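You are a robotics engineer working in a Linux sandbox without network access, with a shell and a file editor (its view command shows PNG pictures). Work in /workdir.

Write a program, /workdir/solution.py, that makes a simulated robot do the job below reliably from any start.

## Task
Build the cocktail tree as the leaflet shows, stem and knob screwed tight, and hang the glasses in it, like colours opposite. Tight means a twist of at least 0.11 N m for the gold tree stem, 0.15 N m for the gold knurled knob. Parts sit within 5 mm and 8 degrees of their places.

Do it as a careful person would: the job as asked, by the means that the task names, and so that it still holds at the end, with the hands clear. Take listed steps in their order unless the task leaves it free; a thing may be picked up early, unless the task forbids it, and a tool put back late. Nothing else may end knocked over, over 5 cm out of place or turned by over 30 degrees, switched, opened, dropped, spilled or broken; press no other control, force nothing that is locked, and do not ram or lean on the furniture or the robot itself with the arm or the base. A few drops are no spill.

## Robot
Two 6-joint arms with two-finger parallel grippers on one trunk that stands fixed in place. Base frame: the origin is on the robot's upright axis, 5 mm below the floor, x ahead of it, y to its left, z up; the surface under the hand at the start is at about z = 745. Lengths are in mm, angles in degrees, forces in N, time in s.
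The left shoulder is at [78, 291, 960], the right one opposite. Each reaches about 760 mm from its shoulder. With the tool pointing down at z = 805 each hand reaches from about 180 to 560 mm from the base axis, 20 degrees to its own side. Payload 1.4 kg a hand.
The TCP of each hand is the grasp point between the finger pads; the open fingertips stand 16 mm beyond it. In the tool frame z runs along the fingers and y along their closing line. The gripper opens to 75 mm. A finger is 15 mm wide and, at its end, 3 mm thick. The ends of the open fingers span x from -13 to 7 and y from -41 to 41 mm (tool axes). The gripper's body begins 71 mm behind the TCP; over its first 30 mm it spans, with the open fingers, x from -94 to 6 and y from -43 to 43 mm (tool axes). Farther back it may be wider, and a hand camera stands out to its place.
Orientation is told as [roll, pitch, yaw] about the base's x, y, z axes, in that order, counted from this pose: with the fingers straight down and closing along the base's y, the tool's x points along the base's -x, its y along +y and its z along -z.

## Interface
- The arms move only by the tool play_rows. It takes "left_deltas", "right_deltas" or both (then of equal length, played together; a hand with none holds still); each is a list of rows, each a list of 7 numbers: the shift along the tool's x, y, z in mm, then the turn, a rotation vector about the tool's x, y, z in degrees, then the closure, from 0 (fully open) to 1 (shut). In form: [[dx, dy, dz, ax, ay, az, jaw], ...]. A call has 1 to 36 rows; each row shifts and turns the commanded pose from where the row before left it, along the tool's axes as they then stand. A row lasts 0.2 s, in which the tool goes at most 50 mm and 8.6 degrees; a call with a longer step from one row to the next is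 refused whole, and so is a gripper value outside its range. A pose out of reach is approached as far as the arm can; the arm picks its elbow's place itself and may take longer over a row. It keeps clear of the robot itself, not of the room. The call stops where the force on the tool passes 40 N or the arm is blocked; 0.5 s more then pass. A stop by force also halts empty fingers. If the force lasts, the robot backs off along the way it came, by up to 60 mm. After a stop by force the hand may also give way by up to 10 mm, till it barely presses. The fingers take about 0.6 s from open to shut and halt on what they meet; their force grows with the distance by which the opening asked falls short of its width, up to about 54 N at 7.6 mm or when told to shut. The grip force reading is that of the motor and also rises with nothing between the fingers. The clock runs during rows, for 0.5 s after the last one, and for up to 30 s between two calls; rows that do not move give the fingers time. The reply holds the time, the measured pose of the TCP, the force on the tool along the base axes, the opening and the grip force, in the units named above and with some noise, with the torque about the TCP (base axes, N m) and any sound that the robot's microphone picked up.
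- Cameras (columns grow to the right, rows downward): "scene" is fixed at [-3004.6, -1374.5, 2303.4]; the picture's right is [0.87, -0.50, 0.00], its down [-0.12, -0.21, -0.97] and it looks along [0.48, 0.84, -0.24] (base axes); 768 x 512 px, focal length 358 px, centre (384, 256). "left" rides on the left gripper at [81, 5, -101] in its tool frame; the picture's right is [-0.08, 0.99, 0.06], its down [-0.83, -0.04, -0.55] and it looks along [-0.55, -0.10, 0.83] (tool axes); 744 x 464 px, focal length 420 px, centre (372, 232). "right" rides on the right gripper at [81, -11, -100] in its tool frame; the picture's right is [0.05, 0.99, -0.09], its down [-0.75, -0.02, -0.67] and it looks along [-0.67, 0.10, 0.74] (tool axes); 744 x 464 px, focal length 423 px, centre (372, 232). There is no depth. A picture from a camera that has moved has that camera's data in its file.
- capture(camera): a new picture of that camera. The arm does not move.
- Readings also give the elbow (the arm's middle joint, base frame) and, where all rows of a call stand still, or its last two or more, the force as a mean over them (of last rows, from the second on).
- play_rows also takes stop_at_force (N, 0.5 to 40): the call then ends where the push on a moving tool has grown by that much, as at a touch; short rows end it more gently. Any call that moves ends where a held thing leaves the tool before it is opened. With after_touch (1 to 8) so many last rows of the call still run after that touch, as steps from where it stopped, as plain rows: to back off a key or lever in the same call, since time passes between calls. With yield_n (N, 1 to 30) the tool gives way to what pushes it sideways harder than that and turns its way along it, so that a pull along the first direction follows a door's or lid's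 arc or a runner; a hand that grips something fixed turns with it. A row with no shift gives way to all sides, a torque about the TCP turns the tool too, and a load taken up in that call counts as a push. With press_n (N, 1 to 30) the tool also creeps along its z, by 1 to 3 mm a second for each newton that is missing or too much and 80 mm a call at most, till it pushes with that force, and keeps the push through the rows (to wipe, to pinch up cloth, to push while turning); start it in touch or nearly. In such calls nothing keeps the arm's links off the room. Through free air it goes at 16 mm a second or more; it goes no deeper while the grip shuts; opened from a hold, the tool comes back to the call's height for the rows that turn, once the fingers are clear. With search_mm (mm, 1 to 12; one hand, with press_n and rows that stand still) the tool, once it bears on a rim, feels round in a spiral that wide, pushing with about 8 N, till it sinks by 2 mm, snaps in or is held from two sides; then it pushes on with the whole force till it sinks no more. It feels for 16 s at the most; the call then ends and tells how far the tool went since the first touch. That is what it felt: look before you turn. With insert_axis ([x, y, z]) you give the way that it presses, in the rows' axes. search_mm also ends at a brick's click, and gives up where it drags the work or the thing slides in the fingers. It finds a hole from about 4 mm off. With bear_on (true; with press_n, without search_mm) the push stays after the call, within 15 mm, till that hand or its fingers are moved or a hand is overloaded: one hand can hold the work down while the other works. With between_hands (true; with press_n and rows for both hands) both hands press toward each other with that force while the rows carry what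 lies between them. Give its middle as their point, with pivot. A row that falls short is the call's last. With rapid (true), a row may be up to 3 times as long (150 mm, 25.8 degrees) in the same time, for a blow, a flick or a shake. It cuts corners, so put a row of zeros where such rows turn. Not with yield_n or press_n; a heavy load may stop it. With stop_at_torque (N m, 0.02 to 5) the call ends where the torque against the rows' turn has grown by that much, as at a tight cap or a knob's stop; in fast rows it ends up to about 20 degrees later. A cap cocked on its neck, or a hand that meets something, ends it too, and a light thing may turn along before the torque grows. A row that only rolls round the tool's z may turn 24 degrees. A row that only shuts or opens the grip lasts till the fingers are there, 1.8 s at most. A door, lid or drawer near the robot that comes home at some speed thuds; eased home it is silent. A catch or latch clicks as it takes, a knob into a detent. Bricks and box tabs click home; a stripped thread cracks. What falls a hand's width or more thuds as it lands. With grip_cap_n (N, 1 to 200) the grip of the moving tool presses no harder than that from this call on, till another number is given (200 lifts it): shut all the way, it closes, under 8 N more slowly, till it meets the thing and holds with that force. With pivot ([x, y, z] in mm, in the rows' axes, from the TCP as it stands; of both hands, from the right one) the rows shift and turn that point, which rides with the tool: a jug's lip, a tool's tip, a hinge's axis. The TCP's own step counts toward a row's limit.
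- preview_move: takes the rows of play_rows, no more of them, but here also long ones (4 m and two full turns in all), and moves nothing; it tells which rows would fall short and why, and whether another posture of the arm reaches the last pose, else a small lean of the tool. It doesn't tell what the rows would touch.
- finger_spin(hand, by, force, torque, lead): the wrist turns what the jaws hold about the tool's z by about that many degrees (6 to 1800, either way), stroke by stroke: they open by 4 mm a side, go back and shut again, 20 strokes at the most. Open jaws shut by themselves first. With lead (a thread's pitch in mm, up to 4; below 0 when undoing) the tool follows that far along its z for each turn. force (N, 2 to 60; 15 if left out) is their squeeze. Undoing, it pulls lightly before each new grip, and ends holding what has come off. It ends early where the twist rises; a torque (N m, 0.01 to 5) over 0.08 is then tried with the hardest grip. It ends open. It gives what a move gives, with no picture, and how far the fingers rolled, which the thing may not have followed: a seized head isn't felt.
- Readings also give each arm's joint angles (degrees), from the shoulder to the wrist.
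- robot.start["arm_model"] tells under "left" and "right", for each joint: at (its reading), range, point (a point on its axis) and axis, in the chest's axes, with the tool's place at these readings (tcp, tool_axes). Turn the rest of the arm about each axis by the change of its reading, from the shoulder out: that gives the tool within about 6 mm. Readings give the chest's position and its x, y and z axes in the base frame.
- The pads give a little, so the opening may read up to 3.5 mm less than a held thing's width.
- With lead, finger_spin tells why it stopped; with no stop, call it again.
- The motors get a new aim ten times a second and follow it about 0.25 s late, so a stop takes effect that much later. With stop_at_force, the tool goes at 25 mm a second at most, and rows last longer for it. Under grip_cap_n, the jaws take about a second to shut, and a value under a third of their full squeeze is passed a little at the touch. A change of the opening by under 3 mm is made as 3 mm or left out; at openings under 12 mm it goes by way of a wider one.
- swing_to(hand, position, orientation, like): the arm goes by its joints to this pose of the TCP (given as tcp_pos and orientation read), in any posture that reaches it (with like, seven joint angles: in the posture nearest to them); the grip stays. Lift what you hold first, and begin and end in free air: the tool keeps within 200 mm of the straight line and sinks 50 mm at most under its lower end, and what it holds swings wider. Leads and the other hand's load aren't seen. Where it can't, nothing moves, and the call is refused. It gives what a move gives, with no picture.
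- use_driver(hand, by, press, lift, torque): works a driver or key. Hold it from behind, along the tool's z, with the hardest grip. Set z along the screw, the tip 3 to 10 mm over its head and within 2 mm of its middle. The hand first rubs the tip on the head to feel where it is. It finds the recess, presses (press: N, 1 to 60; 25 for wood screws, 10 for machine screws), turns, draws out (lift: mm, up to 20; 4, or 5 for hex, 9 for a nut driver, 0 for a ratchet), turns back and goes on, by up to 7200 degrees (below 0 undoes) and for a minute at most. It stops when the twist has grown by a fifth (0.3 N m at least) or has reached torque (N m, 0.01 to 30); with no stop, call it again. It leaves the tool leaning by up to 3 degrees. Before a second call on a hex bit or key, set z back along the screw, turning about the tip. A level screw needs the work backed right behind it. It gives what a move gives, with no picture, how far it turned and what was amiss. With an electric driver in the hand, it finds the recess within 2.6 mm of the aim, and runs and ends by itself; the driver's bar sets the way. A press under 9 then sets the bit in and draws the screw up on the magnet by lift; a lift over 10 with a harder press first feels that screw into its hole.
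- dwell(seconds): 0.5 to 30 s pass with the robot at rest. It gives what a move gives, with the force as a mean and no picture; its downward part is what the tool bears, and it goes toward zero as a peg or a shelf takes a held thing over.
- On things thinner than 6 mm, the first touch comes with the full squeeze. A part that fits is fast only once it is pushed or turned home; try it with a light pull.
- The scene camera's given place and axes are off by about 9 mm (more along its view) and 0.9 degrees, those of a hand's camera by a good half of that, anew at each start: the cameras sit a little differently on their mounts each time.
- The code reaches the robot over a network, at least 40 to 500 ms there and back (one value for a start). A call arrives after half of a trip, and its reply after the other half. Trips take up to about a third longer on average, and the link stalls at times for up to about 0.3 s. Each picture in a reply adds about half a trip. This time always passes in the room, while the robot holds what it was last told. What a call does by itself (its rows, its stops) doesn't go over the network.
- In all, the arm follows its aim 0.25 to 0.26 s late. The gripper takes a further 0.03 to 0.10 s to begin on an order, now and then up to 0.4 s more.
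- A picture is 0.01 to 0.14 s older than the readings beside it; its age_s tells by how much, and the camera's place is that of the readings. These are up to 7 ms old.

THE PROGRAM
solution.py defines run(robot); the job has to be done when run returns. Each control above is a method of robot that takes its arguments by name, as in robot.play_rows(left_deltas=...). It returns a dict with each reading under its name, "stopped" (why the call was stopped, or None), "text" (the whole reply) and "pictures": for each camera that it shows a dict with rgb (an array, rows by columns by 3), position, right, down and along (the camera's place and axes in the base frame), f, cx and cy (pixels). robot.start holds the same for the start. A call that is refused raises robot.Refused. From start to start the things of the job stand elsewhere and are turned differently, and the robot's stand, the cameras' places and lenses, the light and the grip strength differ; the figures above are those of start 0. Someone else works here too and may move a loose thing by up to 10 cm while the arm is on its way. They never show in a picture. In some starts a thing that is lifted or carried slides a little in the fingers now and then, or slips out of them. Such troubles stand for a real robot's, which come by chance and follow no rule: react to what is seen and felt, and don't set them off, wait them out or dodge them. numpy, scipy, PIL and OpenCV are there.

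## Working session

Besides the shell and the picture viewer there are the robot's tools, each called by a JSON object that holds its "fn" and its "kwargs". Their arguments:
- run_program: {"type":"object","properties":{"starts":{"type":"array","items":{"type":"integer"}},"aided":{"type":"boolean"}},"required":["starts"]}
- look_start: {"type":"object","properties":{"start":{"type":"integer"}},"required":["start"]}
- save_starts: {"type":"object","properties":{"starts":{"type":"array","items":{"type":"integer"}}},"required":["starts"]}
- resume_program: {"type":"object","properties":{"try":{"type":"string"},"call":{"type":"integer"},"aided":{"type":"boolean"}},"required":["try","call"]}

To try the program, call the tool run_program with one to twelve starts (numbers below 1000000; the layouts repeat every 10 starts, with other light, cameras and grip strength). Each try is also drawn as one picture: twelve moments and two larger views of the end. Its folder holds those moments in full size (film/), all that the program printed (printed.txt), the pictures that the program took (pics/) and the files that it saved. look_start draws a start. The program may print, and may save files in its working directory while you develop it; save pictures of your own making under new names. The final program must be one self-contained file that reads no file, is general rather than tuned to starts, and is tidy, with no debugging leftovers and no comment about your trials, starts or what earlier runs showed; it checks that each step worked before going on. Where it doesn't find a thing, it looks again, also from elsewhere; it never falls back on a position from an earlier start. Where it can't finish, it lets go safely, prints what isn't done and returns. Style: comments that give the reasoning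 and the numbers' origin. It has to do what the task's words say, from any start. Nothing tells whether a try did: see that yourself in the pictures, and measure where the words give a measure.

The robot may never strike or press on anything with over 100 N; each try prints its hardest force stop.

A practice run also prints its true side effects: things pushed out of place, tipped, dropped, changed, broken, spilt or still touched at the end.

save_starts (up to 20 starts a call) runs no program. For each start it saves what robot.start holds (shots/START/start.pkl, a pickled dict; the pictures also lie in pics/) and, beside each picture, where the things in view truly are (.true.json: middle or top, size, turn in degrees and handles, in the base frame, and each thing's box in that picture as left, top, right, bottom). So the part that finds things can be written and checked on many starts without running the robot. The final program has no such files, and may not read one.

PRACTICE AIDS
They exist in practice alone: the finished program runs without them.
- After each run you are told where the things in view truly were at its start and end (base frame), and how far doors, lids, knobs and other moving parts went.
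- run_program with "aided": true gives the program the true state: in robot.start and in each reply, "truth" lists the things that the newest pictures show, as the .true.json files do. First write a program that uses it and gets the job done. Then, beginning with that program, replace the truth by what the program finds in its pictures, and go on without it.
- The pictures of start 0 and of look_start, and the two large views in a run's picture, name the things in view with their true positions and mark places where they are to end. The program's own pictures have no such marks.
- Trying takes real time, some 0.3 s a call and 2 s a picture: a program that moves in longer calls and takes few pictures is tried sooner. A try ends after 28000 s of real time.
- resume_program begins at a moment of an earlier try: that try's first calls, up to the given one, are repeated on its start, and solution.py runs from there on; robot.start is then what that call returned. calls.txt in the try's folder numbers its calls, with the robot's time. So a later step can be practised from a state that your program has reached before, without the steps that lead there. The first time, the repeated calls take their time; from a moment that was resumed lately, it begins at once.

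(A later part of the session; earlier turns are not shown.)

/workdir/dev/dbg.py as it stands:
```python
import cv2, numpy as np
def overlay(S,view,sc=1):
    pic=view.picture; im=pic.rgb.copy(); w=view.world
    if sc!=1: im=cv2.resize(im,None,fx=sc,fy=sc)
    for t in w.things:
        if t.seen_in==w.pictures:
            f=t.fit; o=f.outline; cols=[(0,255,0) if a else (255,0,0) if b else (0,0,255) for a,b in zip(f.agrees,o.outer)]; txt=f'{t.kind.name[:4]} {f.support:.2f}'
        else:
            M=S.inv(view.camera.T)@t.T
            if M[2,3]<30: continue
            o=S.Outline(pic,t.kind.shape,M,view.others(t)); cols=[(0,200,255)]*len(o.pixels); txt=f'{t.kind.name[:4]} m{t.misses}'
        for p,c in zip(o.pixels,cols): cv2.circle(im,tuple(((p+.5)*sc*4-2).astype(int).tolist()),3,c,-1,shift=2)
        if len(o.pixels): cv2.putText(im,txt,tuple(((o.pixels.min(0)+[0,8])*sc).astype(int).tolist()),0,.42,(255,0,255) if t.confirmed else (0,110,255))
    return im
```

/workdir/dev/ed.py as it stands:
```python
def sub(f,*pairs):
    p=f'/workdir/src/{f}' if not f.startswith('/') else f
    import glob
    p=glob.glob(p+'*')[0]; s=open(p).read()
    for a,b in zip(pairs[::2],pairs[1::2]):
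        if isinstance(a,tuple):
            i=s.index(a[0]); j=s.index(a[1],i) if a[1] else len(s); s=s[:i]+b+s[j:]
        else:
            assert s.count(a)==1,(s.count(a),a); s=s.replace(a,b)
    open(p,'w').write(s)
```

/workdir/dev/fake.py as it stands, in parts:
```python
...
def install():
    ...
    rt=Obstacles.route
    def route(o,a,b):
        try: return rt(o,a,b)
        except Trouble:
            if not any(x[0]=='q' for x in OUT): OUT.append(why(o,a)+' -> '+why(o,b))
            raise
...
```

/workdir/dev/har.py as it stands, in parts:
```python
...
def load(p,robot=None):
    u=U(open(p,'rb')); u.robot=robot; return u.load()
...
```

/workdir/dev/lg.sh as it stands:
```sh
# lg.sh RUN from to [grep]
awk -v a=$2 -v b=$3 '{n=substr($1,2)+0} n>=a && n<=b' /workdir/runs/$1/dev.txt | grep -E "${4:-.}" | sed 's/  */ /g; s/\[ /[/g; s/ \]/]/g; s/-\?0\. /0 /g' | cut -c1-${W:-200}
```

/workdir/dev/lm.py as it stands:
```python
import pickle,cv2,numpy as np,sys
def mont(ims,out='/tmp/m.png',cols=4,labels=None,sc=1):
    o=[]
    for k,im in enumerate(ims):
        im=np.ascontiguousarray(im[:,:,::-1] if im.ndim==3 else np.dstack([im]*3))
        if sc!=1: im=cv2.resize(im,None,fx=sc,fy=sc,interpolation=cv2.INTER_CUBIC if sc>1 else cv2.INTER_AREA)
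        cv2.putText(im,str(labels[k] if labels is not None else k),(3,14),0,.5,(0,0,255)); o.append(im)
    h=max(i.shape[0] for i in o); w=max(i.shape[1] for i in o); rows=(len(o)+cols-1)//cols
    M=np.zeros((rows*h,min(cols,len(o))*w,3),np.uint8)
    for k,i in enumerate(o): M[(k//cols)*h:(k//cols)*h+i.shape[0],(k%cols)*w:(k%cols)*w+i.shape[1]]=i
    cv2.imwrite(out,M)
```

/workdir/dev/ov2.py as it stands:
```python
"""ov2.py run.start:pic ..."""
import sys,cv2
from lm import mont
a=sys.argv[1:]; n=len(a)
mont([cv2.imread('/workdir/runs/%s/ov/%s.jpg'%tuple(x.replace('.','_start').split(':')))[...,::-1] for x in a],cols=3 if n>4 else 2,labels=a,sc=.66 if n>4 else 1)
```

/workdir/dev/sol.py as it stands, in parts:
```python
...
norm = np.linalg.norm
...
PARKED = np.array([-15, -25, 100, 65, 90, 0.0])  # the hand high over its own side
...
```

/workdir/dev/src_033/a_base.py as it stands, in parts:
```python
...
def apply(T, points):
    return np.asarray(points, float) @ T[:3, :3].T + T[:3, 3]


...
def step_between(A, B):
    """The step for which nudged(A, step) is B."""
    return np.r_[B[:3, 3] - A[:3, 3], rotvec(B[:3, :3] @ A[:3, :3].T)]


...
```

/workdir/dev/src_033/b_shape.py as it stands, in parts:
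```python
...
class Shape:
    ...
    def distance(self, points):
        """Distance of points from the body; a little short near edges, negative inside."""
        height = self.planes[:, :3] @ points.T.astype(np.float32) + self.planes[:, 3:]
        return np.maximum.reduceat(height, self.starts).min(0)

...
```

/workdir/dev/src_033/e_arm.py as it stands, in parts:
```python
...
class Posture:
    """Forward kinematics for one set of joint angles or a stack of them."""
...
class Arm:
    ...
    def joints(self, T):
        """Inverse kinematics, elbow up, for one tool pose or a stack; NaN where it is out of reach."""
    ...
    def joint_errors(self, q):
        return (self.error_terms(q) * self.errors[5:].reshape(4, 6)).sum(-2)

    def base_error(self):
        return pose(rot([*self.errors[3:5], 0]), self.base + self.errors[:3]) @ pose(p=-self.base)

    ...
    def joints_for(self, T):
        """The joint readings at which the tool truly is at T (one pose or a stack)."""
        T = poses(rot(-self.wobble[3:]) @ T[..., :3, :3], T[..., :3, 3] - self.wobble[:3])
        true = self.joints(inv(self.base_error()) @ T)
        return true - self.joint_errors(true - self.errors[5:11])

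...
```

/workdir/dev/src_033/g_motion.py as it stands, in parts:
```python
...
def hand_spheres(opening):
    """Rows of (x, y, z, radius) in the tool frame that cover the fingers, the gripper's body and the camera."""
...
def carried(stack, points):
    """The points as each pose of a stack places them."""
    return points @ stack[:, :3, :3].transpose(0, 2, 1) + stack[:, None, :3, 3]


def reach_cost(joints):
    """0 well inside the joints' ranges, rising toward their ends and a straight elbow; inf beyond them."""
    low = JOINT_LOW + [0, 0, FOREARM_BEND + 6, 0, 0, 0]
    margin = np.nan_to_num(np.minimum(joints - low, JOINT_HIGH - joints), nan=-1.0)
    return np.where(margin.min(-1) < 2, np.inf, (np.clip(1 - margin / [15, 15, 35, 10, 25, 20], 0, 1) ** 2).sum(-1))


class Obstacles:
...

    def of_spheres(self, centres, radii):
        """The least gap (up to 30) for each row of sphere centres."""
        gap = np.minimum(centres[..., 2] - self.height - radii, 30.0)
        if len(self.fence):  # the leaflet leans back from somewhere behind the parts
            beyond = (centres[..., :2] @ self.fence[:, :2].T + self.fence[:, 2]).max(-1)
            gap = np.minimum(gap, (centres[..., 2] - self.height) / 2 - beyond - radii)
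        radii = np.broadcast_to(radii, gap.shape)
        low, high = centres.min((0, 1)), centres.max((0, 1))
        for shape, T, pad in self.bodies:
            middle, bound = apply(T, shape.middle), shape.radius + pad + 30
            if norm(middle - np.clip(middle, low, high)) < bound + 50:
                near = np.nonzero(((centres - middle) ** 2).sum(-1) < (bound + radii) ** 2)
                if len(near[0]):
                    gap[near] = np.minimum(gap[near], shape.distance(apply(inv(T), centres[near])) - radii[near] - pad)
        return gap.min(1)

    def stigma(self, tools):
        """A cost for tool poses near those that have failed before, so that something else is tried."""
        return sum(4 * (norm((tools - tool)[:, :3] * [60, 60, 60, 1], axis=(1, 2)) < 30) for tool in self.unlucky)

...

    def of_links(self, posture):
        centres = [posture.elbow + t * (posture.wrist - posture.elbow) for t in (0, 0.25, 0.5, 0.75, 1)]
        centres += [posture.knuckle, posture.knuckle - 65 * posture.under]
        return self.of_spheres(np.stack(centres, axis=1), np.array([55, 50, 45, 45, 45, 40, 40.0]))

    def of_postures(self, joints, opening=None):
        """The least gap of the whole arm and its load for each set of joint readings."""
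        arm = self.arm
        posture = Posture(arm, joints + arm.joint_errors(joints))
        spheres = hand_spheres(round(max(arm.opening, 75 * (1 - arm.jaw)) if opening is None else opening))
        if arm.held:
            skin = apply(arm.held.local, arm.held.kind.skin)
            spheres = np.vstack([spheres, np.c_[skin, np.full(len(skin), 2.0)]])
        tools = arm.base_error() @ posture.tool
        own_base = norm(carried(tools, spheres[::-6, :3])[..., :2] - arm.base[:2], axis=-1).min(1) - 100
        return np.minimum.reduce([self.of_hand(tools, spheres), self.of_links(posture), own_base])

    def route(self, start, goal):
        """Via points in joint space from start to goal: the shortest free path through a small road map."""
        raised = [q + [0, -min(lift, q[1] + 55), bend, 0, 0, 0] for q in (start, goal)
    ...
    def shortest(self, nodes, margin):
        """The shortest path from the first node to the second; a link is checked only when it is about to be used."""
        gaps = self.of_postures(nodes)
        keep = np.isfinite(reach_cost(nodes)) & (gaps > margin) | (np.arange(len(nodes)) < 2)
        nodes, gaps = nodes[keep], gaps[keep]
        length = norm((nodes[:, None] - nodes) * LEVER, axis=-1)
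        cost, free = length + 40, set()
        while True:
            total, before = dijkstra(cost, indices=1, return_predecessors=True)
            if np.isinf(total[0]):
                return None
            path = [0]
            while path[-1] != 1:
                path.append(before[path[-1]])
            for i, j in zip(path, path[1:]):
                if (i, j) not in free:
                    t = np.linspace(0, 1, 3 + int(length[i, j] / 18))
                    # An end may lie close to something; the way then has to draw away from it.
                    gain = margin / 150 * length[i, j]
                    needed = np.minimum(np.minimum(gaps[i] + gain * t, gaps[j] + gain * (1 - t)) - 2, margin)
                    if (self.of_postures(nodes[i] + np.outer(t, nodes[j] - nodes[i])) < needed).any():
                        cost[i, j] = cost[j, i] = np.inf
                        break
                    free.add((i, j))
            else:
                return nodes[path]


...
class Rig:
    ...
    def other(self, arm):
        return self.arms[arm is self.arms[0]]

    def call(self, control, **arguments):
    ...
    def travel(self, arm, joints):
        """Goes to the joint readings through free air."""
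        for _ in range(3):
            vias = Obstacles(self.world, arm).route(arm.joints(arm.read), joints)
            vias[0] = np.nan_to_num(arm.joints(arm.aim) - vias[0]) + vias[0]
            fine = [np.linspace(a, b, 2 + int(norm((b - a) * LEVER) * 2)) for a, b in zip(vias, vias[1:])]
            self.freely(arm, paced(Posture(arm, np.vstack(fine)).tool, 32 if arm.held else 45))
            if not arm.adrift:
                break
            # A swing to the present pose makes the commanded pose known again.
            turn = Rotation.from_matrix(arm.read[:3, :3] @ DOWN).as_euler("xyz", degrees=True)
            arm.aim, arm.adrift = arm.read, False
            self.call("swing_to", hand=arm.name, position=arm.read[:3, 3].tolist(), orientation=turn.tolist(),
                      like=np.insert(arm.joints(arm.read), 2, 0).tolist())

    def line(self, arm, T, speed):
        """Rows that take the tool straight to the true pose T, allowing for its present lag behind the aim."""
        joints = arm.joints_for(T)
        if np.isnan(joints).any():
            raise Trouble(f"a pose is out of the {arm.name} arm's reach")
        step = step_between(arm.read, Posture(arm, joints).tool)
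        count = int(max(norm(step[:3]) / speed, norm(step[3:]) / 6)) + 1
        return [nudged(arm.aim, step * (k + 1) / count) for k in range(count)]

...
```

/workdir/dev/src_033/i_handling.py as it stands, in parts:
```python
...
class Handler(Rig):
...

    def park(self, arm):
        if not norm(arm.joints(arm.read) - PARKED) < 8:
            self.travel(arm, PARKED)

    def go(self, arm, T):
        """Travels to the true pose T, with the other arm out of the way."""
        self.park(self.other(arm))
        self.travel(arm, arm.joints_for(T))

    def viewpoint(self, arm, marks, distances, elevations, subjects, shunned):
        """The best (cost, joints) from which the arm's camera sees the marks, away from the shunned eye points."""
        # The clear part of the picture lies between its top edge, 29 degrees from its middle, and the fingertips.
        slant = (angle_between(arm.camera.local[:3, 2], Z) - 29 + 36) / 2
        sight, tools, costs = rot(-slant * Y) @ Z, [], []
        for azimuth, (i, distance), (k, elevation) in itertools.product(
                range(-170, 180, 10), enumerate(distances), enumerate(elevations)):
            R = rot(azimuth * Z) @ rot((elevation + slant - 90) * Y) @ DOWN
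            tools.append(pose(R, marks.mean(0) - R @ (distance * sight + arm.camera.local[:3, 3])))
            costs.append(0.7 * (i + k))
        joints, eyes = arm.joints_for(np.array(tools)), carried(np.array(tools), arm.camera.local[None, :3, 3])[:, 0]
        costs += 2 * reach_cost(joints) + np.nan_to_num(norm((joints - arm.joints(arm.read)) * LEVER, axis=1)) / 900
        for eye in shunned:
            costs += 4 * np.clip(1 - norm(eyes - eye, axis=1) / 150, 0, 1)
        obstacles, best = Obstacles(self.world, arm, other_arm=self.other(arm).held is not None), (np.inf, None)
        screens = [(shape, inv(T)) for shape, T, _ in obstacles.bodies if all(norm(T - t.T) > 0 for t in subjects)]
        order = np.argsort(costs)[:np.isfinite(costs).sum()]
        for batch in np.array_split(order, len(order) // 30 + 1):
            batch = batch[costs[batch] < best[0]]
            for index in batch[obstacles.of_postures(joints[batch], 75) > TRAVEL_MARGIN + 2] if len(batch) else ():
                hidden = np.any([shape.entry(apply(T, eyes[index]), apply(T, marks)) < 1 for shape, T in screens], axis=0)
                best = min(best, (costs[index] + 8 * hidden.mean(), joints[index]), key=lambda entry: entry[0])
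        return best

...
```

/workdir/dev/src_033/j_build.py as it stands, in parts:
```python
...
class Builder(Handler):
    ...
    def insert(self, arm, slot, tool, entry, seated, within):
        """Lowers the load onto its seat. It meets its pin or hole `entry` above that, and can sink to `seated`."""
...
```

View /tmp/m.png

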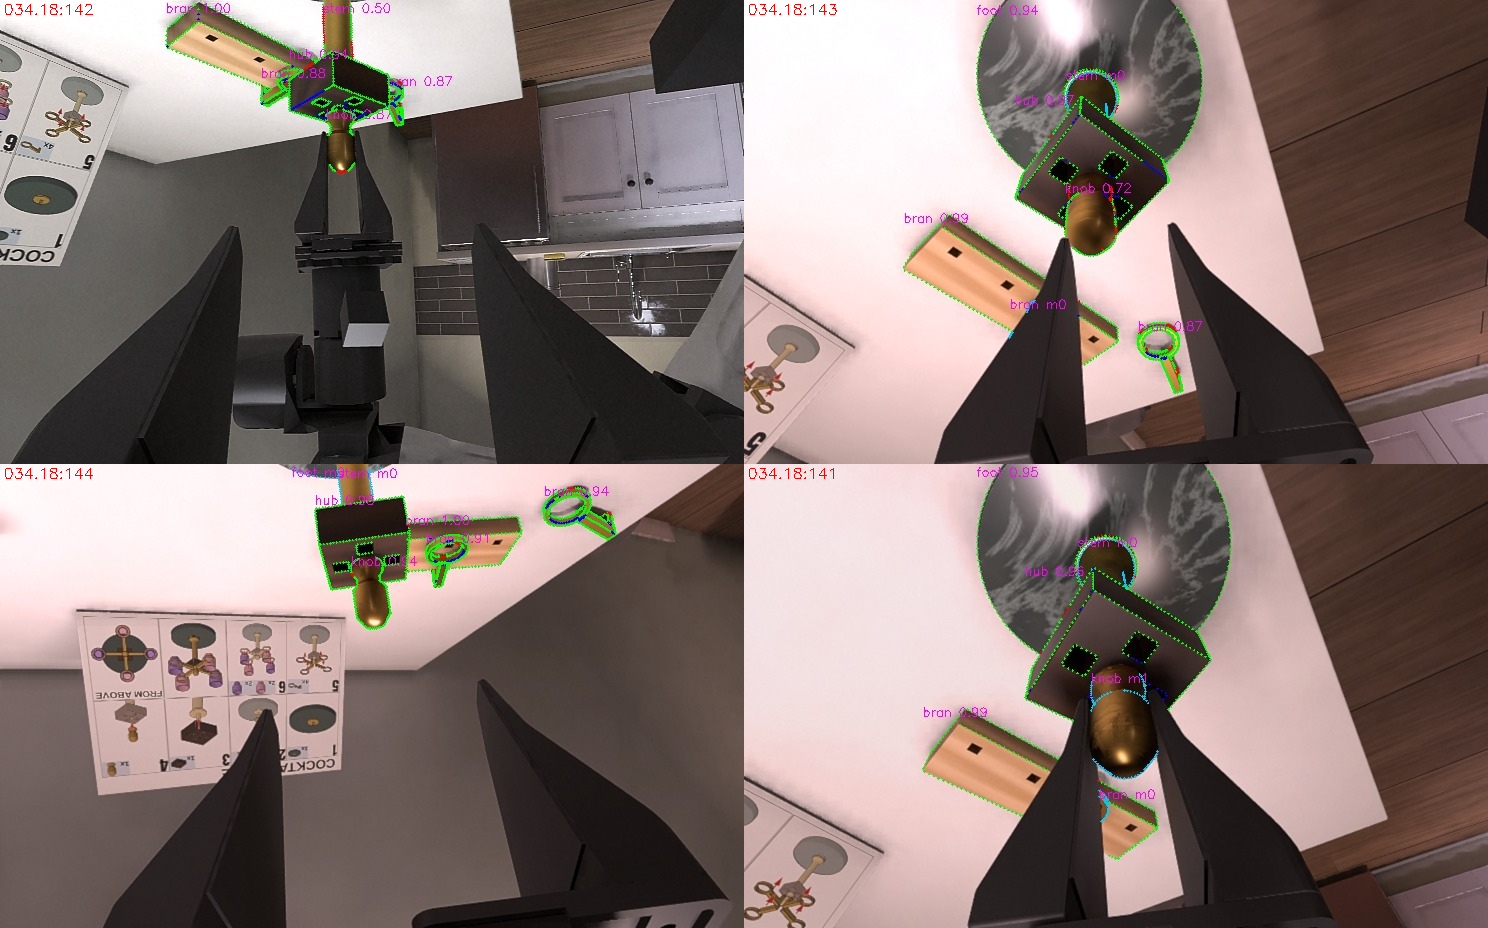

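```bash
cd /workdir/dev; W=170 bash lg.sh 034_start18 673 790 ' 0.52 '; W=170 bash lg.sh 034_start18 507 610 'rapid|grip_cap'; for r in 034_start17 029_start16 029_start24 029_start5; do echo $r; W=120 bash lg.sh $r 0 2000 'rapid' | sed 's/.*->//' | cut -c1-24 | tr '\n' ' '; echo; done
```

```text
[674 1285] l 1 [0 0 0 0 0 0.] 0.52 -> [457.3 194.8 959.8] [0.1 0.1 -106.1] F [1.9 -0.9 0.3] t 0.01 w 35.7 0.1 
[675 1288] l 13 [4.7 -4.5 -5.9 -2.5 0.1 -180.] 0.52 {'rapid': True} -> [449.5 190.8 967.3] [0.5 0 73.5] F [5.8 -0.9 2.1] t -0.02 w 35.7 0.1 
[686 1305] l 1 [0 0 0 0 0 0.] 0.52 -> [457.8 198.2 965.8] [0.2 0.7 -105.9] F [1.6 0.6 -0.5] t 0.03 w 36.5 0.1 
[687 1308] l 13 [4.8 -4.5 -0.1 -2.5 0 -180.] 0.52 {'rapid': True} -> [449. 191.6 967.6] [-0.1 0.2 73.5] F [5.8 -1.9 1.5] t -0.08 w 36.5 0.2 
[698 1324] l 1 [0 0 0 0 0 0.] 0.52 -> [457.1 195.5 966.6] [0.3 1.1 -106.] F [1.1 -1. -0.2] t -0.01 w 36.5 0.0 
[699 1328] l 13 [4.8 -4.5 -0.1 -2.5 0 -180.] 0.52 {'rapid': True} -> [448.8 191.1 967.7] [0 0 73.3] F [7.6 -2.2 1.4] t -0.01 w 36.5 0.1 
[710 1345] l 1 [0 0 0 0 0 0.] 0.52 -> [456.1 197.4 965.8] [0 0.8 -106.] F [0.6 0.9 -0.8] t 0.01 w 35.3 0.0 
[711 1348] l 13 [4.8 -4.5 -0.1 -2.5 0 -180.] 0.52 {'rapid': True} -> [447.6 188.6 968.] [0.1 -0.1 73.4] F [-7.5 2.5 -3.] t -0.08 w 35.3 0.0 
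[722 1365] l 1 [0 0 0 0 0 0.] 0.52 -> [454.8 194.2 966.9] [0.4 1.1 -106.1] F [1.5 0.2 1.1] t -0.03 w 36.5 0.1 
[723 1368] l 13 [4.8 -4.5 -0.1 -2.3 0.1 -180.] 0.52 {'rapid': True} -> [447. 188.8 968.6] [0.1 -0.2 73.4] F [-7.6 1. -3.3] t 0.03 w 36.5 0.2 
[734 1386] l 1 [0 0 0 0 0 0.] 0.52 -> [454.8 194.6 968.3] [0.6 1.1 -105.8] F [0.2 0.1 -0.6] t 0.02 w 36.5 0.1 
[735 1389] l 13 [4.8 -4.5 -0.1 -2.2 0.1 -180.] 0.52 {'rapid': True} -> [448.5 189.2 967.9] [0 -0.1 73.6] F [6.2 -1.8 0.9] t -0.08 w 36.5 0.2 
[746 1405] l 1 [0 0 0 0 0 0.] 0.52 -> [455.2 192. 967.3] [0.3 0.9 -105.7] F [0.9 -0.3 0.4] t 0.02 w 36.5 0.1 
[747 1409] l 13 [4.8 -4.5 -0.1 -2. 0 -180.] 0.52 {'rapid': True} -> [447.1 187.4 967.3] [0.1 -0.2 73.7] F [-0.1 0.2 -0.4] t -0.04 w 36.5 0.1 
[758 1425] l 1 [0 0 0 0 0 0.] 0.52 -> [454.1 192.4 966.7] [0.5 0.8 -105.7] F [0.8 1. -1.1] t -0.03 w 36.1 0.0 
[759 1429] l 13 [4.8 -4.5 -0.1 -1.9 0.1 -180.] 0.52 {'rapid': True} -> [446.5 187.8 967.] [-0.1 -0.4 73.3] F [3.8 -0.2 1.8] t -0.09 w 36.1 0.1 
[770 1445] l 1 [0 0 0 0 0 0.] 0.52 -> [452.8 191.3 966.9] [0.8 1.1 -106.] F [1.7 -0.7 0.2] t 0.0 w 35.7 0.0 
[771 1448] l 13 [4.8 -4.5 -0.1 -1.7 0.1 -180.] 0.52 {'rapid': True} -> [445.9 186.7 967.4] [0.1 0 73.7] F [-5.3 0.4 -2.1] t -0.04 w 35.7 0.0 
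[782 1466] l 1 [0 0 0 0 0 0.] 0.52 -> [454.9 191.1 964.9] [0.8 1.1 -105.7] F [2.3 -1.2 0.1] t 0.02 w 36.1 0.1 
[783 1469] l 13 [4.8 -4.4 0 -1.6 0 -180.] 0.52 {'rapid': True} -> [481.7 201.6 974.] [-7.6 -4.5 76.4] F [8.6 4.2 2.7] t -0.12 w 35.7 0.0 
[785 1471] l 1 [0 0 0 0 0 0.] 0.52 -> [482.2 190.1 975.5] [-8.8 -2.9 75.6] F [5.8 0.1 1.4] t -0.06 w 35.3 0.1 
[786 1473] l 4 [2.7 5.9 -37.1 0 0 -0.] 0.52 -> [441.7 187.5 999.6] [-0.8 -1.3 74.6] F [-0.7 1.4 -1.6] t 0.05 w 36.1 0.1 
[512 1019] l 13 [4.7 -4.4 -4.8 -0.1 0 -180.] 0.33 {'rapid': True} -> [452.1 193.6 905.6] [0.6 0.7 73.2] F [-2. 1.2 -1.3] t -0.03 w 50.5 0.2 
[513 1022] l 2 [0 0 0 0 0 0.] 1.0 {'grip_cap_n': 18} -> [454.1 193.8 905.6] [0 0.8 73.3] F [1. -0.3 -0.6] t 0.01 w 35.3 15.5 
[524 1040] l 13 [4.7 -4.4 0.1 -0.1 0 -180.] 0.33 {'rapid': True} -> [451.3 193.2 904.9] [0.5 0.6 72.9] F [5.1 -0.9 0.5] t -0.06 w 50.2 0.1 
[525 1042] l 2 [0 0 0 0 0 0.] 1.0 {'grip_cap_n': 18} -> [453.8 193.3 904.1] [-0.1 0.7 73.5] F [1.1 -1.2 -0.5] t 0.06 w 35.3 15.1 
[536 1061] l 13 [4.7 -4.4 0.1 -0.1 0 -180.] 0.33 {'rapid': True} -> [451.5 192. 905.7] [0.3 0.6 73.3] F [4.3 -1.4 0.4] t -0.04 w 50.2 0.0 
[537 1063] l 2 [0 0 0 0 0 0.] 1.0 {'grip_cap_n': 18} -> [453.4 191.7 905.6] [-0.2 0.6 73.3] F [2.3 -0.4 0.] t -0.01 w 35.3 15.7 
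[548 1081] l 13 [4.7 -4.4 0.1 -0.1 0 -180.] 0.33 {'rapid': True} -> [451.2 193. 905.6] [0.4 0.4 73.2] F [4.4 -1.1 0.2] t -0.04 w 50.2 0.0 
[549 1083] l 2 [0 0 0 0 0 0.] 1.0 {'grip_cap_n': 18} -> [453.7 192.5 905.2] [-0.3 0.6 73.4] F [2.5 -1. 0.1] t 0.03 w 35.3 15.0 
[560 1102] l 13 [4.7 -4.4 0.1 -0.1 0 -180.] 0.33 {'rapid': True} -> [451.8 190.9 906.4] [0.3 0.5 73.3] F [7.8 -0.6 0.8] t -0.04 w 50.2 0.0 
[561 1104] l 2 [0 0 0 0 0 0.] 1.0 {'grip_cap_n': 18} -> [453.4 191.6 905.7] [-0.2 0.5 73.4] F [0.8 -1.2 0.1] t -0.05 w 35.3 16.3 
[572 1123] l 13 [4.7 -4.4 0.1 -0.1 0 -180.] 0.33 {'rapid': True} -> [450.7 191.6 906.2] [0.3 0.3 73.3] F [6. -0.8 0.3] t -0.04 w 50.2 0.0 
[573 1125] l 2 [0 0 0 0 0 0.] 1.0 {'grip_cap_n': 18} -> [453.1 191.6 905.8] [-0.4 0.5 73.4] F [0.5 0 0.7] t -0.06 w 35.3 16.0 
[584 1144] l 13 [4.7 -4.4 0.1 -0.1 0 -180.] 0.33 {'rapid': True} -> [451.8 190.2 906.] [0.1 0.3 73.1] F [5.3 -1.3 0.8] t -0.07 w 50.2 0.0 
[585 1146] l 2 [0 0 0 0 0 0.] 1.0 {'grip_cap_n': 18} -> [453. 190.6 905.7] [-0.3 0.3 73.4] F [2.4 -1. 0.5] t 0.03 w 35.3 14.6 
[596 1164] l 13 [4.7 -4.4 0.1 -0.1 0 -180.] 0.33 {'rapid': True} -> [451. 191.1 905.1] [0.1 0.2 73.3] F [7.6 -1.8 1.4] t -0.07 w 50.2 0.2 
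[597 1167] l 2 [0 0 0 0 0 0.] 1.0 {'grip_cap_n': 18} -> [453.5 191.1 904.6] [-0.5 0.3 73.6] F [1.4 -0.3 0.2] t -0.05 w 35.3 16.2 
034_start17
 [445.7 245.6 899.1] [1.  [445.4 244.9 898.2] [1.  [445.5 245.3 897.9] [1.  [444.2 246.2 897.6] [1.  [445.2 245.5 897.3] [1.  [445.5 244.4 896.9] [1.  [445.6 246.6 895.9] [1.  [445.5 245.2 896.] [1.7  [444.3 247.3 957.8] [1.  [444.1 248.4 957.2] [1.  [444.8 247.2 957.3] [1.  [446.8 247.9 957.1] [1.  [446.3 248.8 957.1] [1.  [446.7 249.3 957.1] [1.  [447.3 249.2 956.4] [1.  [447.9 249.6 955.4] [1.  [447.7 249.1 955.8] [2.  [448.9 248.8 955.1] [1.  [448.2 248.9 955.1] [1.  [448.6 248.4 954.7] [2. 
029_start16
 [455.3 212.1 890.4] [-0  [454.4 210.7 889.7] [-0  [454.8 211.7 888.3] [-0  [455.3 212.1 887.9] [-0  [455.5 211.9 887.2] [-0  [455.6 212.6 885.9] [-0  [455.7 213. 885.] [-0.6  [456.2 212.8 884.8] [-0  [456.3 213.2 945.7] [-0  [456.1 215.1 945.2] [-0  [456. 214.2 944.4] [-0.  [455.8 214.7 943.3] [-0  [456.8 215.7 943.1] [-0  [456.2 215. 943.] [-0.5  [456.8 215.6 942.] [-0.  [455.5 216.3 940.4] [-0  [455.8 214.3 940.6] [-0  [455.5 216.1 940.] [-0.  [455.8 216.7 939.6] [-0  [457.1 216.6 938.3] [-0 
029_start24
 [360.4 30.9 896.6] [0.2  [361.1 31.1 896.6] [0.2  [360.8 31.8 895.5] [0.2  [359.5 32. 896.3] [-0.1  [359.3 32. 895.6] [0.1   [360.8 31.7 895.2] [0 2  [360 32.7 894.8] [0.1 2  [359.5 31. 894.6] [0.1   [360.2 30.5 958.1] [0 2  [360.3 33.3 956.7] [0.3  [359.7 32. 956.7] [0.4   [360.2 32.2 957.6] [0.4  [360.3 33.6 957.7] [0.3  [361. 33.3 956.5] [0.6   [359.8 33.5 957.1] [0.4  [361.1 32.9 956.5] [0.4  [360.1 33.3 956.1] [0.4  [362.5 34.3 956.3] [0.3  [361.8 34.8 956.7] [0.4  [361.4 33.6 957.1] [0.5 
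029_start5
 [443.7 180.9 894.4] [3.  [444.7 182.1 893.6] [3.  [443.7 182.6 893.4] [3.  [443.1 183. 892.2] [3.3  [443. 182.5 892.3] [3.1  [442.8 183.4 891.7] [3.  [442.3 182.7 890.6] [3.  [443.2 184.1 890.7] [3.  [444.1 186.6 951.8] [2.  [444.6 185.4 950.9] [3.  [444.1 186.1 951.7] [2.  [443.4 186.1 949.4] [3.  [443.5 186.2 949.8] [2.  [443.6 188.1 949.2] [3.  [443.2 187.1 949.1] [3.  [442.7 187.8 948.9] [3.  [443.1 188.5 947.7] [3.  [442.4 187.6 947.] [2.9  [443.1 189.4 947.2] [3.  [443.1 190.4 946.4] [3. 
```

```bash
cd /workdir/dev; cat > t.py <<'E'
from har import *
import glob,re
for run in ['034_start18','034_start17','029_start16','029_start24']:
    print(run); last=[None,None]
    for n in sorted(int(p.split('/')[-1][:-4]) for p in glob.glob(f'/workdir/runs/{run}/ck/*.pkl')):
        H=load(f'/workdir/runs/{run}/ck/{n}.pkl')
        for i,a in enumerate(H.arms):
            if norm(a.joints(a.read)-PARKED)<8 and (last[i] is None or norm(last[i]-a.read)>.5):
                print('  ',n,a.name[0],step_between(a.aim,a.read)); last[i]=a.read
E
python3 t.py | awk 'NR%2==1 || /start/' | head -60
```

```text
034_start18
   165 l [ 1.2 -1.8  2.6 -0.2 -0.2  0. ]
   374 r [ 2.6  2.9  0.7  0.  -0.1 -0.2]
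   610 l [-4.5 -4.5  6.9  0.4 -1.1  0.3]
   965 r [ 3.   4.  -0.5  0.1 -0.   0.5]
   1221 r [ 2.7  4.  -1.8  0.2  0.3  0.5]
034_start17
   62 r [ 2.8  1.1  2.1 -0.  -0.6  0.3]
   414 l [-0.9  1.7  0.8 -0.1  0.2  0.3]
   938 r [ 6.8  1.6 -0.   0.2 -0.1  0.5]
   1051 l [ 2.8  2.3  3.  -0.2 -0.3  0.7]
029_start16
   178 l [ 4.1  2.6 -0.8  0.1 -0.1  0.1]
   474 r [ 2.2  2.5  0.6  0.  -0.2  0.5]
029_start24
   39 r [ 0.  -0.8 -0.6  0.1  0.5 -0.1]
   410 l [ 0.   2.3  7.9 -0.1  0.5  0.1]
```

```bash
cd /workdir/runs; grep -B1 -h "'like'" 0[2-3]*/dev.txt | sed "s/{'position.*}//; s/  */ /g" | cut -c1-170 | head -30; grep -l "'like'" 0[2-3]*/dev.txt
```

```text
[56 87] l 6 [-135.2 11.6 -80.8 0.2 0. -0.1] 0.71 -> [372.2 218.1 929.7] [ -0.9 -39.8 -8. ] F [-0.9 1.7 -4.2] t -0.01 w 22.3 0.0 
[57 88] l -> [372.3 218.3 929.6] [ -0.8 -39.7 -8. ] F [-0.9 0.1 -0.5] t -0.01 w 22.3 0.1 
--
[416 710] l 12 [ 68.1 19. -59.4 -33.4 8.2 59.9] 0.0 -> [248.9 61.2 889.9] [ -2.2 -0.4 -18.9] F [-2.7 1.8 -1.2] t 0.02 w 74.6 0.1 
[417 710] l -> [248.7 60.9 889.8] [ -2.3 -0.4 -19. ] F [ 0.2 0.1 -0.4] t -0.01 w 74.6 0.1 
--
[471 759] l 9 [ 21.6 52.1 -68.7 39.6 5.7 18.2] 0.0 -> [ 351.3 212.1 1025.7] [ 4.2 -40.3 7.5] F [ 2.5 -2.6 3.4] t 0.07 w 74.9 0.0 
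[472 760] l -> [ 351.2 211.9 1025.5] [ 4.3 -40.3 7.4] F [-1.2 -0.6 0. ] t 0.01 w 74.9 0.1 
--
[561 965] l 8 [ 76.4 5. -75.6 2.4 -41.2 15.8] 0.0 -> [ 390. 172.6 1037.5] [ 2.1 -42.3 37.4] F [-0.5 2.1 -2. ] t -0.04 w 74.5 0.1 stops so far: 1, the hardest at 40 N
[562 966] l -> [ 390.2 172.9 1037.1] [ 2.2 -42.2 37.3] F [-0.7 0.1 -1.1] t -0.02 w 74.5 0.0 stops so far: 1, the hardest at 40 N
--
[832 1211] l 5 [ 24.4 51.4 51.3 -14.7 -12.9 18.1] 0.0 -> [ 157.2 150.1 1070. ] [-13. -45.2 9.5] F [-2. -2.7 2.8] t 0.03 w 75.0 0.0 
[833 1212] l -> [ 157. 150.1 1069.6] [-12.9 -45.2 9.5] F [-1.2 0.7 -0.3] t 0.02 w 75.0 0.1 
--
[851 1238] l 18 [-25.8 571.6 93.5 -82.8 3.1 76.1] 0.0 -> [ 304.8 364.9 1108.5] [ -0.5 -40.4 15.7] F [ 1.5 -0.7 3. ] t 0.03 w 75.0 0.0 
[852 1239] l -> [ 304.9 365. 1108.6] [ -0.5 -40.4 15.7] F [0.2 0.1 0.3] t 0.03 w 75.0 0.0 
--
[512 1016] r 3 [ 0.1 14.2 5.6 -2.8 0.1 -0.2] 1.0 -> [ 812.8 -317.9 881.4] [-65.9 -1.3 88.5] F [-0.7 -0.6 0.3] t -0.03 w 11.0 57.2 
[513 1017] r -> [ 810. -317.6 868.3] [-64.4 -1.2 88.4] F [ 5.3 0.3 -2.3] t -0.02 w 11.0 58.1 
020_start9/dev.txt
022_start6/dev.txt
022_start7/dev.txt
023_start7/dev.txt
025_start4/dev.txt
031_start38/dev.txt
```

```bash
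cd /workdir/dev; python3 ov2.py 034.17:170 034.17:173 034.17:175 034.17:176
```

```text
(no output)
```

View /tmp/m.png

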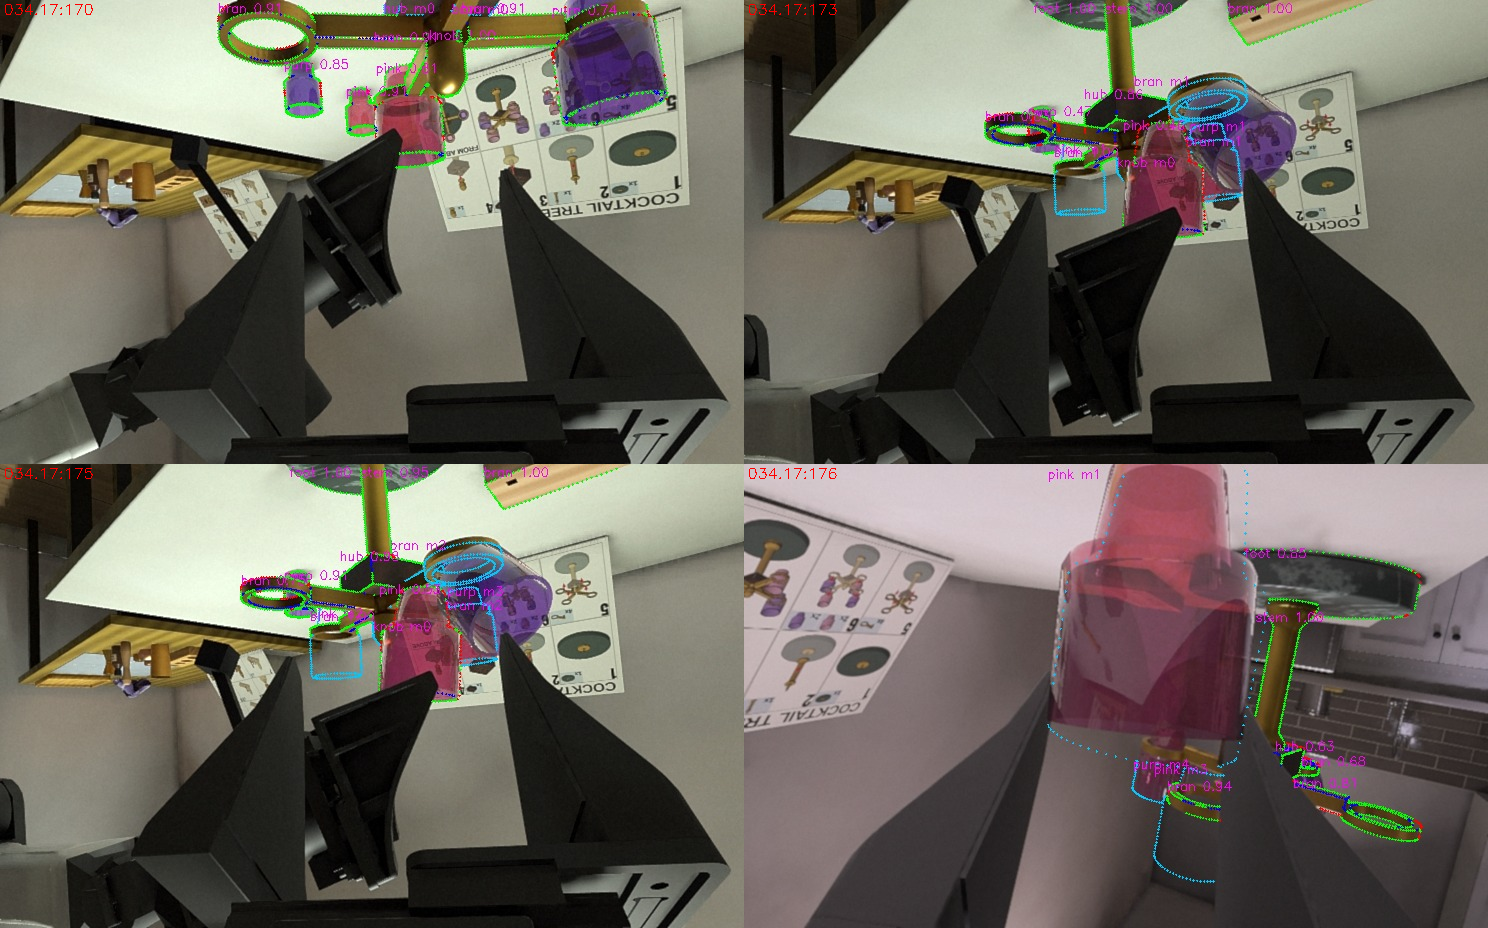

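```bash
cd /workdir/dev; cat > e1.py <<'E'
from ed import sub
sub('g_',
('    def of_spheres(self','    def stigma'),
'''    def gaps(self, centres, radii):
        """For each row of sphere centres, the gap (up to 30) to each obstacle."""
        radii = np.broadcast_to(radii, centres.shape[:2])
        gaps = np.full((len(centres), len(self.bodies) + 2), 30.0)
        gaps[:, -1] = (centres[..., 2] - self.height - radii).min(1)
        if len(self.fence):  # the leaflet leans back from somewhere behind the parts
            beyond = (centres[..., :2] @ self.fence[:, :2].T + self.fence[:, 2]).max(-1)
            gaps[:, -2] = ((centres[..., 2] - self.height) / 2 - beyond - radii).min(1)
        low, high = centres.min((0, 1)), centres.max((0, 1))
        for k, (shape, T, pad) in enumerate(self.bodies):
            middle, bound = apply(T, shape.middle), shape.radius + pad + 30
            if norm(middle - np.clip(middle, low, high)) < bound + 50:
                near = ((centres - middle) ** 2).sum(-1) < (bound + radii) ** 2
                if near.any():
                    gap = np.full(near.shape, 30.0)
                    gap[near] = shape.distance(apply(inv(T), centres[near])) - radii[near] - pad
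                    gaps[:, k] = gap.min(1)
        return np.minimum(gaps, 30)

    def of_spheres(self, centres, radii):
        return self.gaps(centres, radii).min(1)

''',
('    def of_links(self','    def route'),
'''    def of_links(self, posture):
        return self.of_spheres(*link_spheres(posture))

    def of_postures(self, joints, opening=None):
        return self.posture_gaps(joints, opening).min(1)

    def posture_gaps(self, joints, opening=None):
        """For each set of joint readings, the gap of the whole arm and its load to each obstacle."""
        arm = self.arm
        posture = Posture(arm, joints + arm.joint_errors(joints))
        spheres = hand_spheres(round(max(arm.opening, 75 * (1 - arm.jaw)) if opening is None else opening))
        if arm.held:
            skin = apply(arm.held.local, arm.held.kind.skin)
            spheres = np.vstack([spheres, np.c_[skin, np.full(len(skin), 2.0)]])
        centres = carried(arm.base_error() @ posture.tool, spheres[:, :3])
        own_base = norm(centres[:, ::-6, :2] - arm.base[:2], axis=-1).min(1) - 100
        return np.c_[np.minimum(self.gaps(centres, spheres[:, 3]), self.gaps(*link_spheres(posture))), own_base]

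''',
'def reach_cost(joints):',
'''def link_spheres(posture):
    """Centres and radii of spheres that cover the forearm and the wrist."""
    centres = [posture.elbow + t * (posture.wrist - posture.elbow) for t in (0, 0.25, 0.5, 0.75, 1)]
    centres += [posture.knuckle, posture.knuckle - 65 * posture.under]
    return np.stack(centres, axis=1), np.array([55, 50, 45, 45, 45, 40, 40.0])


def reach_cost(joints):''',
'''        gaps = self.of_postures(nodes)
        keep = np.isfinite(reach_cost(nodes)) & (gaps > margin) |''',
'''        gaps = self.posture_gaps(nodes)
        keep = np.isfinite(reach_cost(nodes)) & (gaps.min(1) > margin) |''',
'3 + int(length[i, j] / 18))','3 + int(length[i, j] / 18))[:, None]',
'the way then has to draw away from it.','the way then has to draw away from that thing.',
'(self.of_postures(nodes[i] + np.outer(t, nodes[j] - nodes[i])) < needed)','(self.posture_gaps(nodes[i] + t * (nodes[j] - nodes[i])) < needed)',
('            # A swing to the present pose makes','    def line'),
'''            self.anchor(arm)

    def anchor(self, arm):
        """Over many rows the commanded pose drifts from their sum. A swing to the present pose makes it known again."""
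        turn = Rotation.from_matrix(arm.read[:3, :3] @ DOWN).as_euler("xyz", degrees=True)
        arm.aim, arm.adrift = arm.read, False
        self.call("swing_to", hand=arm.name, position=arm.read[:3, 3].tolist(), orientation=turn.tolist(),
                  like=np.insert(arm.joints(arm.read), 2, 0).tolist())

''')
sub('i_',
('    def park(self','    def viewpoint'),
'''    def park(self, arm, away_from=(0, 0, 0)):
        """Takes the hand out of the way, and farther outward if the other one has to work close by."""
        joints = PARKED - [45 * (norm(Posture(arm, PARKED).tool[:3, 3] - away_from) < 230), 0, 0, 0, 0, 0]
        off = arm.joints(arm.read) - joints
        if not (off[0] < 5 and norm(off[1:]) < 8):
            self.travel(arm, joints)
            self.anchor(arm)

    def go(self, arm, T):
        """Travels to the true pose T, with the other arm out of the way."""
        self.park(self.other(arm), T[:3, 3])
        self.travel(arm, arm.joints_for(T))

''',
'''            self.park(self.other(arm))
        arm.jaw = 0.0''','''            self.park(self.other(arm), Posture(arm, joints).tool[:3, 3])
        arm.jaw = 0.0''')
E
python3 e1.py; grep -n "def overlay" -A30 dbg.py | head -50; cat fk.sh; sed -n 1,200p fake.py | head -150
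```

```text
2:def overlay(S,view,sc=1):
3-    pic=view.picture; im=pic.rgb.copy(); w=view.world
4-    if sc!=1: im=cv2.resize(im,None,fx=sc,fy=sc)
5-    for t in w.things:
6-        if t.seen_in==w.pictures:
7-            f=t.fit; o=f.outline; cols=[(0,255,0) if a else (255,0,0) if b else (0,0,255) for a,b in zip(f.agrees,o.outer)]; txt=f'{t.kind.name[:4]} {f.support:.2f}'
8-        else:
9-            M=S.inv(view.camera.T)@t.T
10-            if M[2,3]<30: continue
11-            o=S.Outline(pic,t.kind.shape,M,view.others(t)); cols=[(0,200,255)]*len(o.pixels); txt=f'{t.kind.name[:4]} m{t.misses}'
12-        for p,c in zip(o.pixels,cols): cv2.circle(im,tuple(((p+.5)*sc*4-2).astype(int).tolist()),3,c,-1,shift=2)
13-        if len(o.pixels): cv2.putText(im,txt,tuple(((o.pixels.min(0)+[0,8])*sc).astype(int).tolist()),0,.42,(255,0,255) if t.confirmed else (0,110,255))
14-    return im
cd /workdir/dev; export OPENBLAS_NUM_THREADS=1; python3 build.py; echo ${@:-0 30 40 1 21 2 12 3 33 4 24 34 5 15 6 16 26 7 37 8 9 49} | xargs -n 1 -P 2 timeout 500 python3 fake.py 2>&1 | sed 's| draw_nearer,plan_hook||g' | cut -c1-${C:-270}
"""kinematic stand-in: tests planning and flow only"""
from har import *
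import layouts,har
from top import why
class FR(Wrap):
    Refused=KeyError
    def __init__(s): pass
def make(s):
    s0,w=load('lay.pkl')[s%10]
    for t in list(w.things):
        if not t.confirmed and sum(u.kind is t.kind for u in w.things)>t.kind.count: w.forget(t)
    f0,f=layouts.foot(s0),layouts.foot(s)
    foot=[t for t in w.things if t.kind is FOOT][0]
    M=pose(rot((f['yaw']-f0['yaw'])*Z),[*f['centre'][:2],0])@pose(p=-foot.local[:3,3]*[1,1,0])
    for t in w.things: t.local=M@t.local; t.seen_from=[X*0,X*100]; t.misses=0
    tm=World.table_margin
    grid=box(MAP_X,MAP_Y,[0]); m=tm(w,apply(inv(M),grid)).reshape(w.white.shape)
    w.white,w.not_white=(m>0)*1.,(m<=0)*1.
    H=Builder.__new__(Builder); Rig.__init__=lambda s,r:None; H.arms=w.arms; H.world=w; H.__init__(None); H.robot=FR(); H.s=s
    for a in H.arms: a.read=a.aim=Posture(a,PARKED).tool
    return H
Arm.adrift=Thing.seated=False
OUT=[]
def play(s,arm,aims,**k):
    N[0]+=1
    if np.isnan(arm.joints(aims[-1])).any(): OUT.append('NAN'); return {'stopped':None}
    arm.read=arm.aim=aims[-1]
    if arm.jaw<1: arm.opening=75*(1-arm.jaw)
    arm.twist=0
    return {'stopped':None}
def shut(s,arm,f): arm.jaw=1.; arm.opening=s.wd
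def look(s,arm):
    w=s.world; w.pictures+=1
    for t in w.things: t.seen_in=w.pictures; t.seen_from.append(arm.camera.T[:3,3])
ap=Handler.approach
def approach(s,arm,t,on):
    way=ap(s,arm,t,on); sk=min(norm(step_between(t.T@x,arm.T)[3:]) for x in GRASPS[t.kind].tools[way])>9; s.wd=GRASPS[t.kind].width[way]; OUT.append(arm.name[0].upper()+t.kind.name[:2]+'~'*int(sk)); return way
def press(s,arm,slot,*a):
    arm.read=arm.aim=shifted(arm.read,-Z*(s.height_over(arm.held,slot)-a[1])); tilt=angle_between(arm.held.T[:3,2]*np.sign(arm.held.T[2,2]),Z); OUT.append('+'+(f'{tilt:.0f}' if tilt>2.5 else '')); return True
ins=Handler.inspect
def inspect(s,*a,**k):
    r=ins(s,*a,**k)
    if r is None: OUT.append('(blind)')
    return r
def tag(name,t):
    f=getattr(Builder,name)
    def g(s,*a,**k): OUT.append(t(s,*a) if callable(t) else t); return f(s,*a,**k)
    setattr(Builder,name,g)
def install():
    Rig.play,Rig.shut,Rig.look,Handler.approach,Builder.press_home,Handler.inspect=play,shut,look,approach,press,inspect
    Builder.run_down=lambda *a:1
    World.see=lambda *a:None; FR.start={'pictures':{'left':0,'right':0}}
    tag('set_aside','>'); tag('push',lambda s,a,t:f'{a.name[0]}{"RAKE" if a.held else "PUSH"}-{t.kind.name[:2]}{s.world.remoteness(t):.0f}'); tag('lay_down','LAY'); tag('draw_foot',lambda s:f'DRAG{norm((s.site-s.foot.middle)[:2]):.0f}')
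    def setback(s,t):
        OUT.append(f'[{t} '+','.join(f.name for f in traceback.extract_tb(t.__traceback__)[2:] if 'sol' in f.filename and f.name not in('next_step','travel','route'))+']')
        if s.attempted is not None: s.world.unlucky.append(s.attempted)
        dump(s,f'/tmp/f{s.s}.pkl'); assert sum(x[0]=='[' for x in OUT)<2
    rt=Obstacles.route
    def route(o,a,b):
        try: return rt(o,a,b)
        except Trouble:
            if not any(x[0]=='q' for x in OUT): OUT.append(why(o,a)+' -> '+why(o,b))
            raise
    Obstacles.route=route
    Builder.setback=setback
    ns=Builder.next_step
    def step(s,*a):
        if len(OUT)>90: raise RuntimeError('loop')
        return ns(s,*a)
    Builder.next_step=step
if __name__=='__main__':
    install()
    for s in map(int,sys.argv[1:]):
        OUT.clear(); H=make(s); t0=time.time()
        try: H.build()
        except AssertionError: pass
        except Exception: OUT.append(traceback.format_exc()[-300:] if len(OUT)<90 else 'LOOP'); dump(H,f'/tmp/f{s}.pkl')
        print(s,len(H.tree),f'{time.time()-t0:.0f}s',H.site[:2],' '.join(OUT).replace('> ','>').replace(' +','+'),flush=True)
        if 'Error' in OUT[-1]: sys.exit(255)
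```

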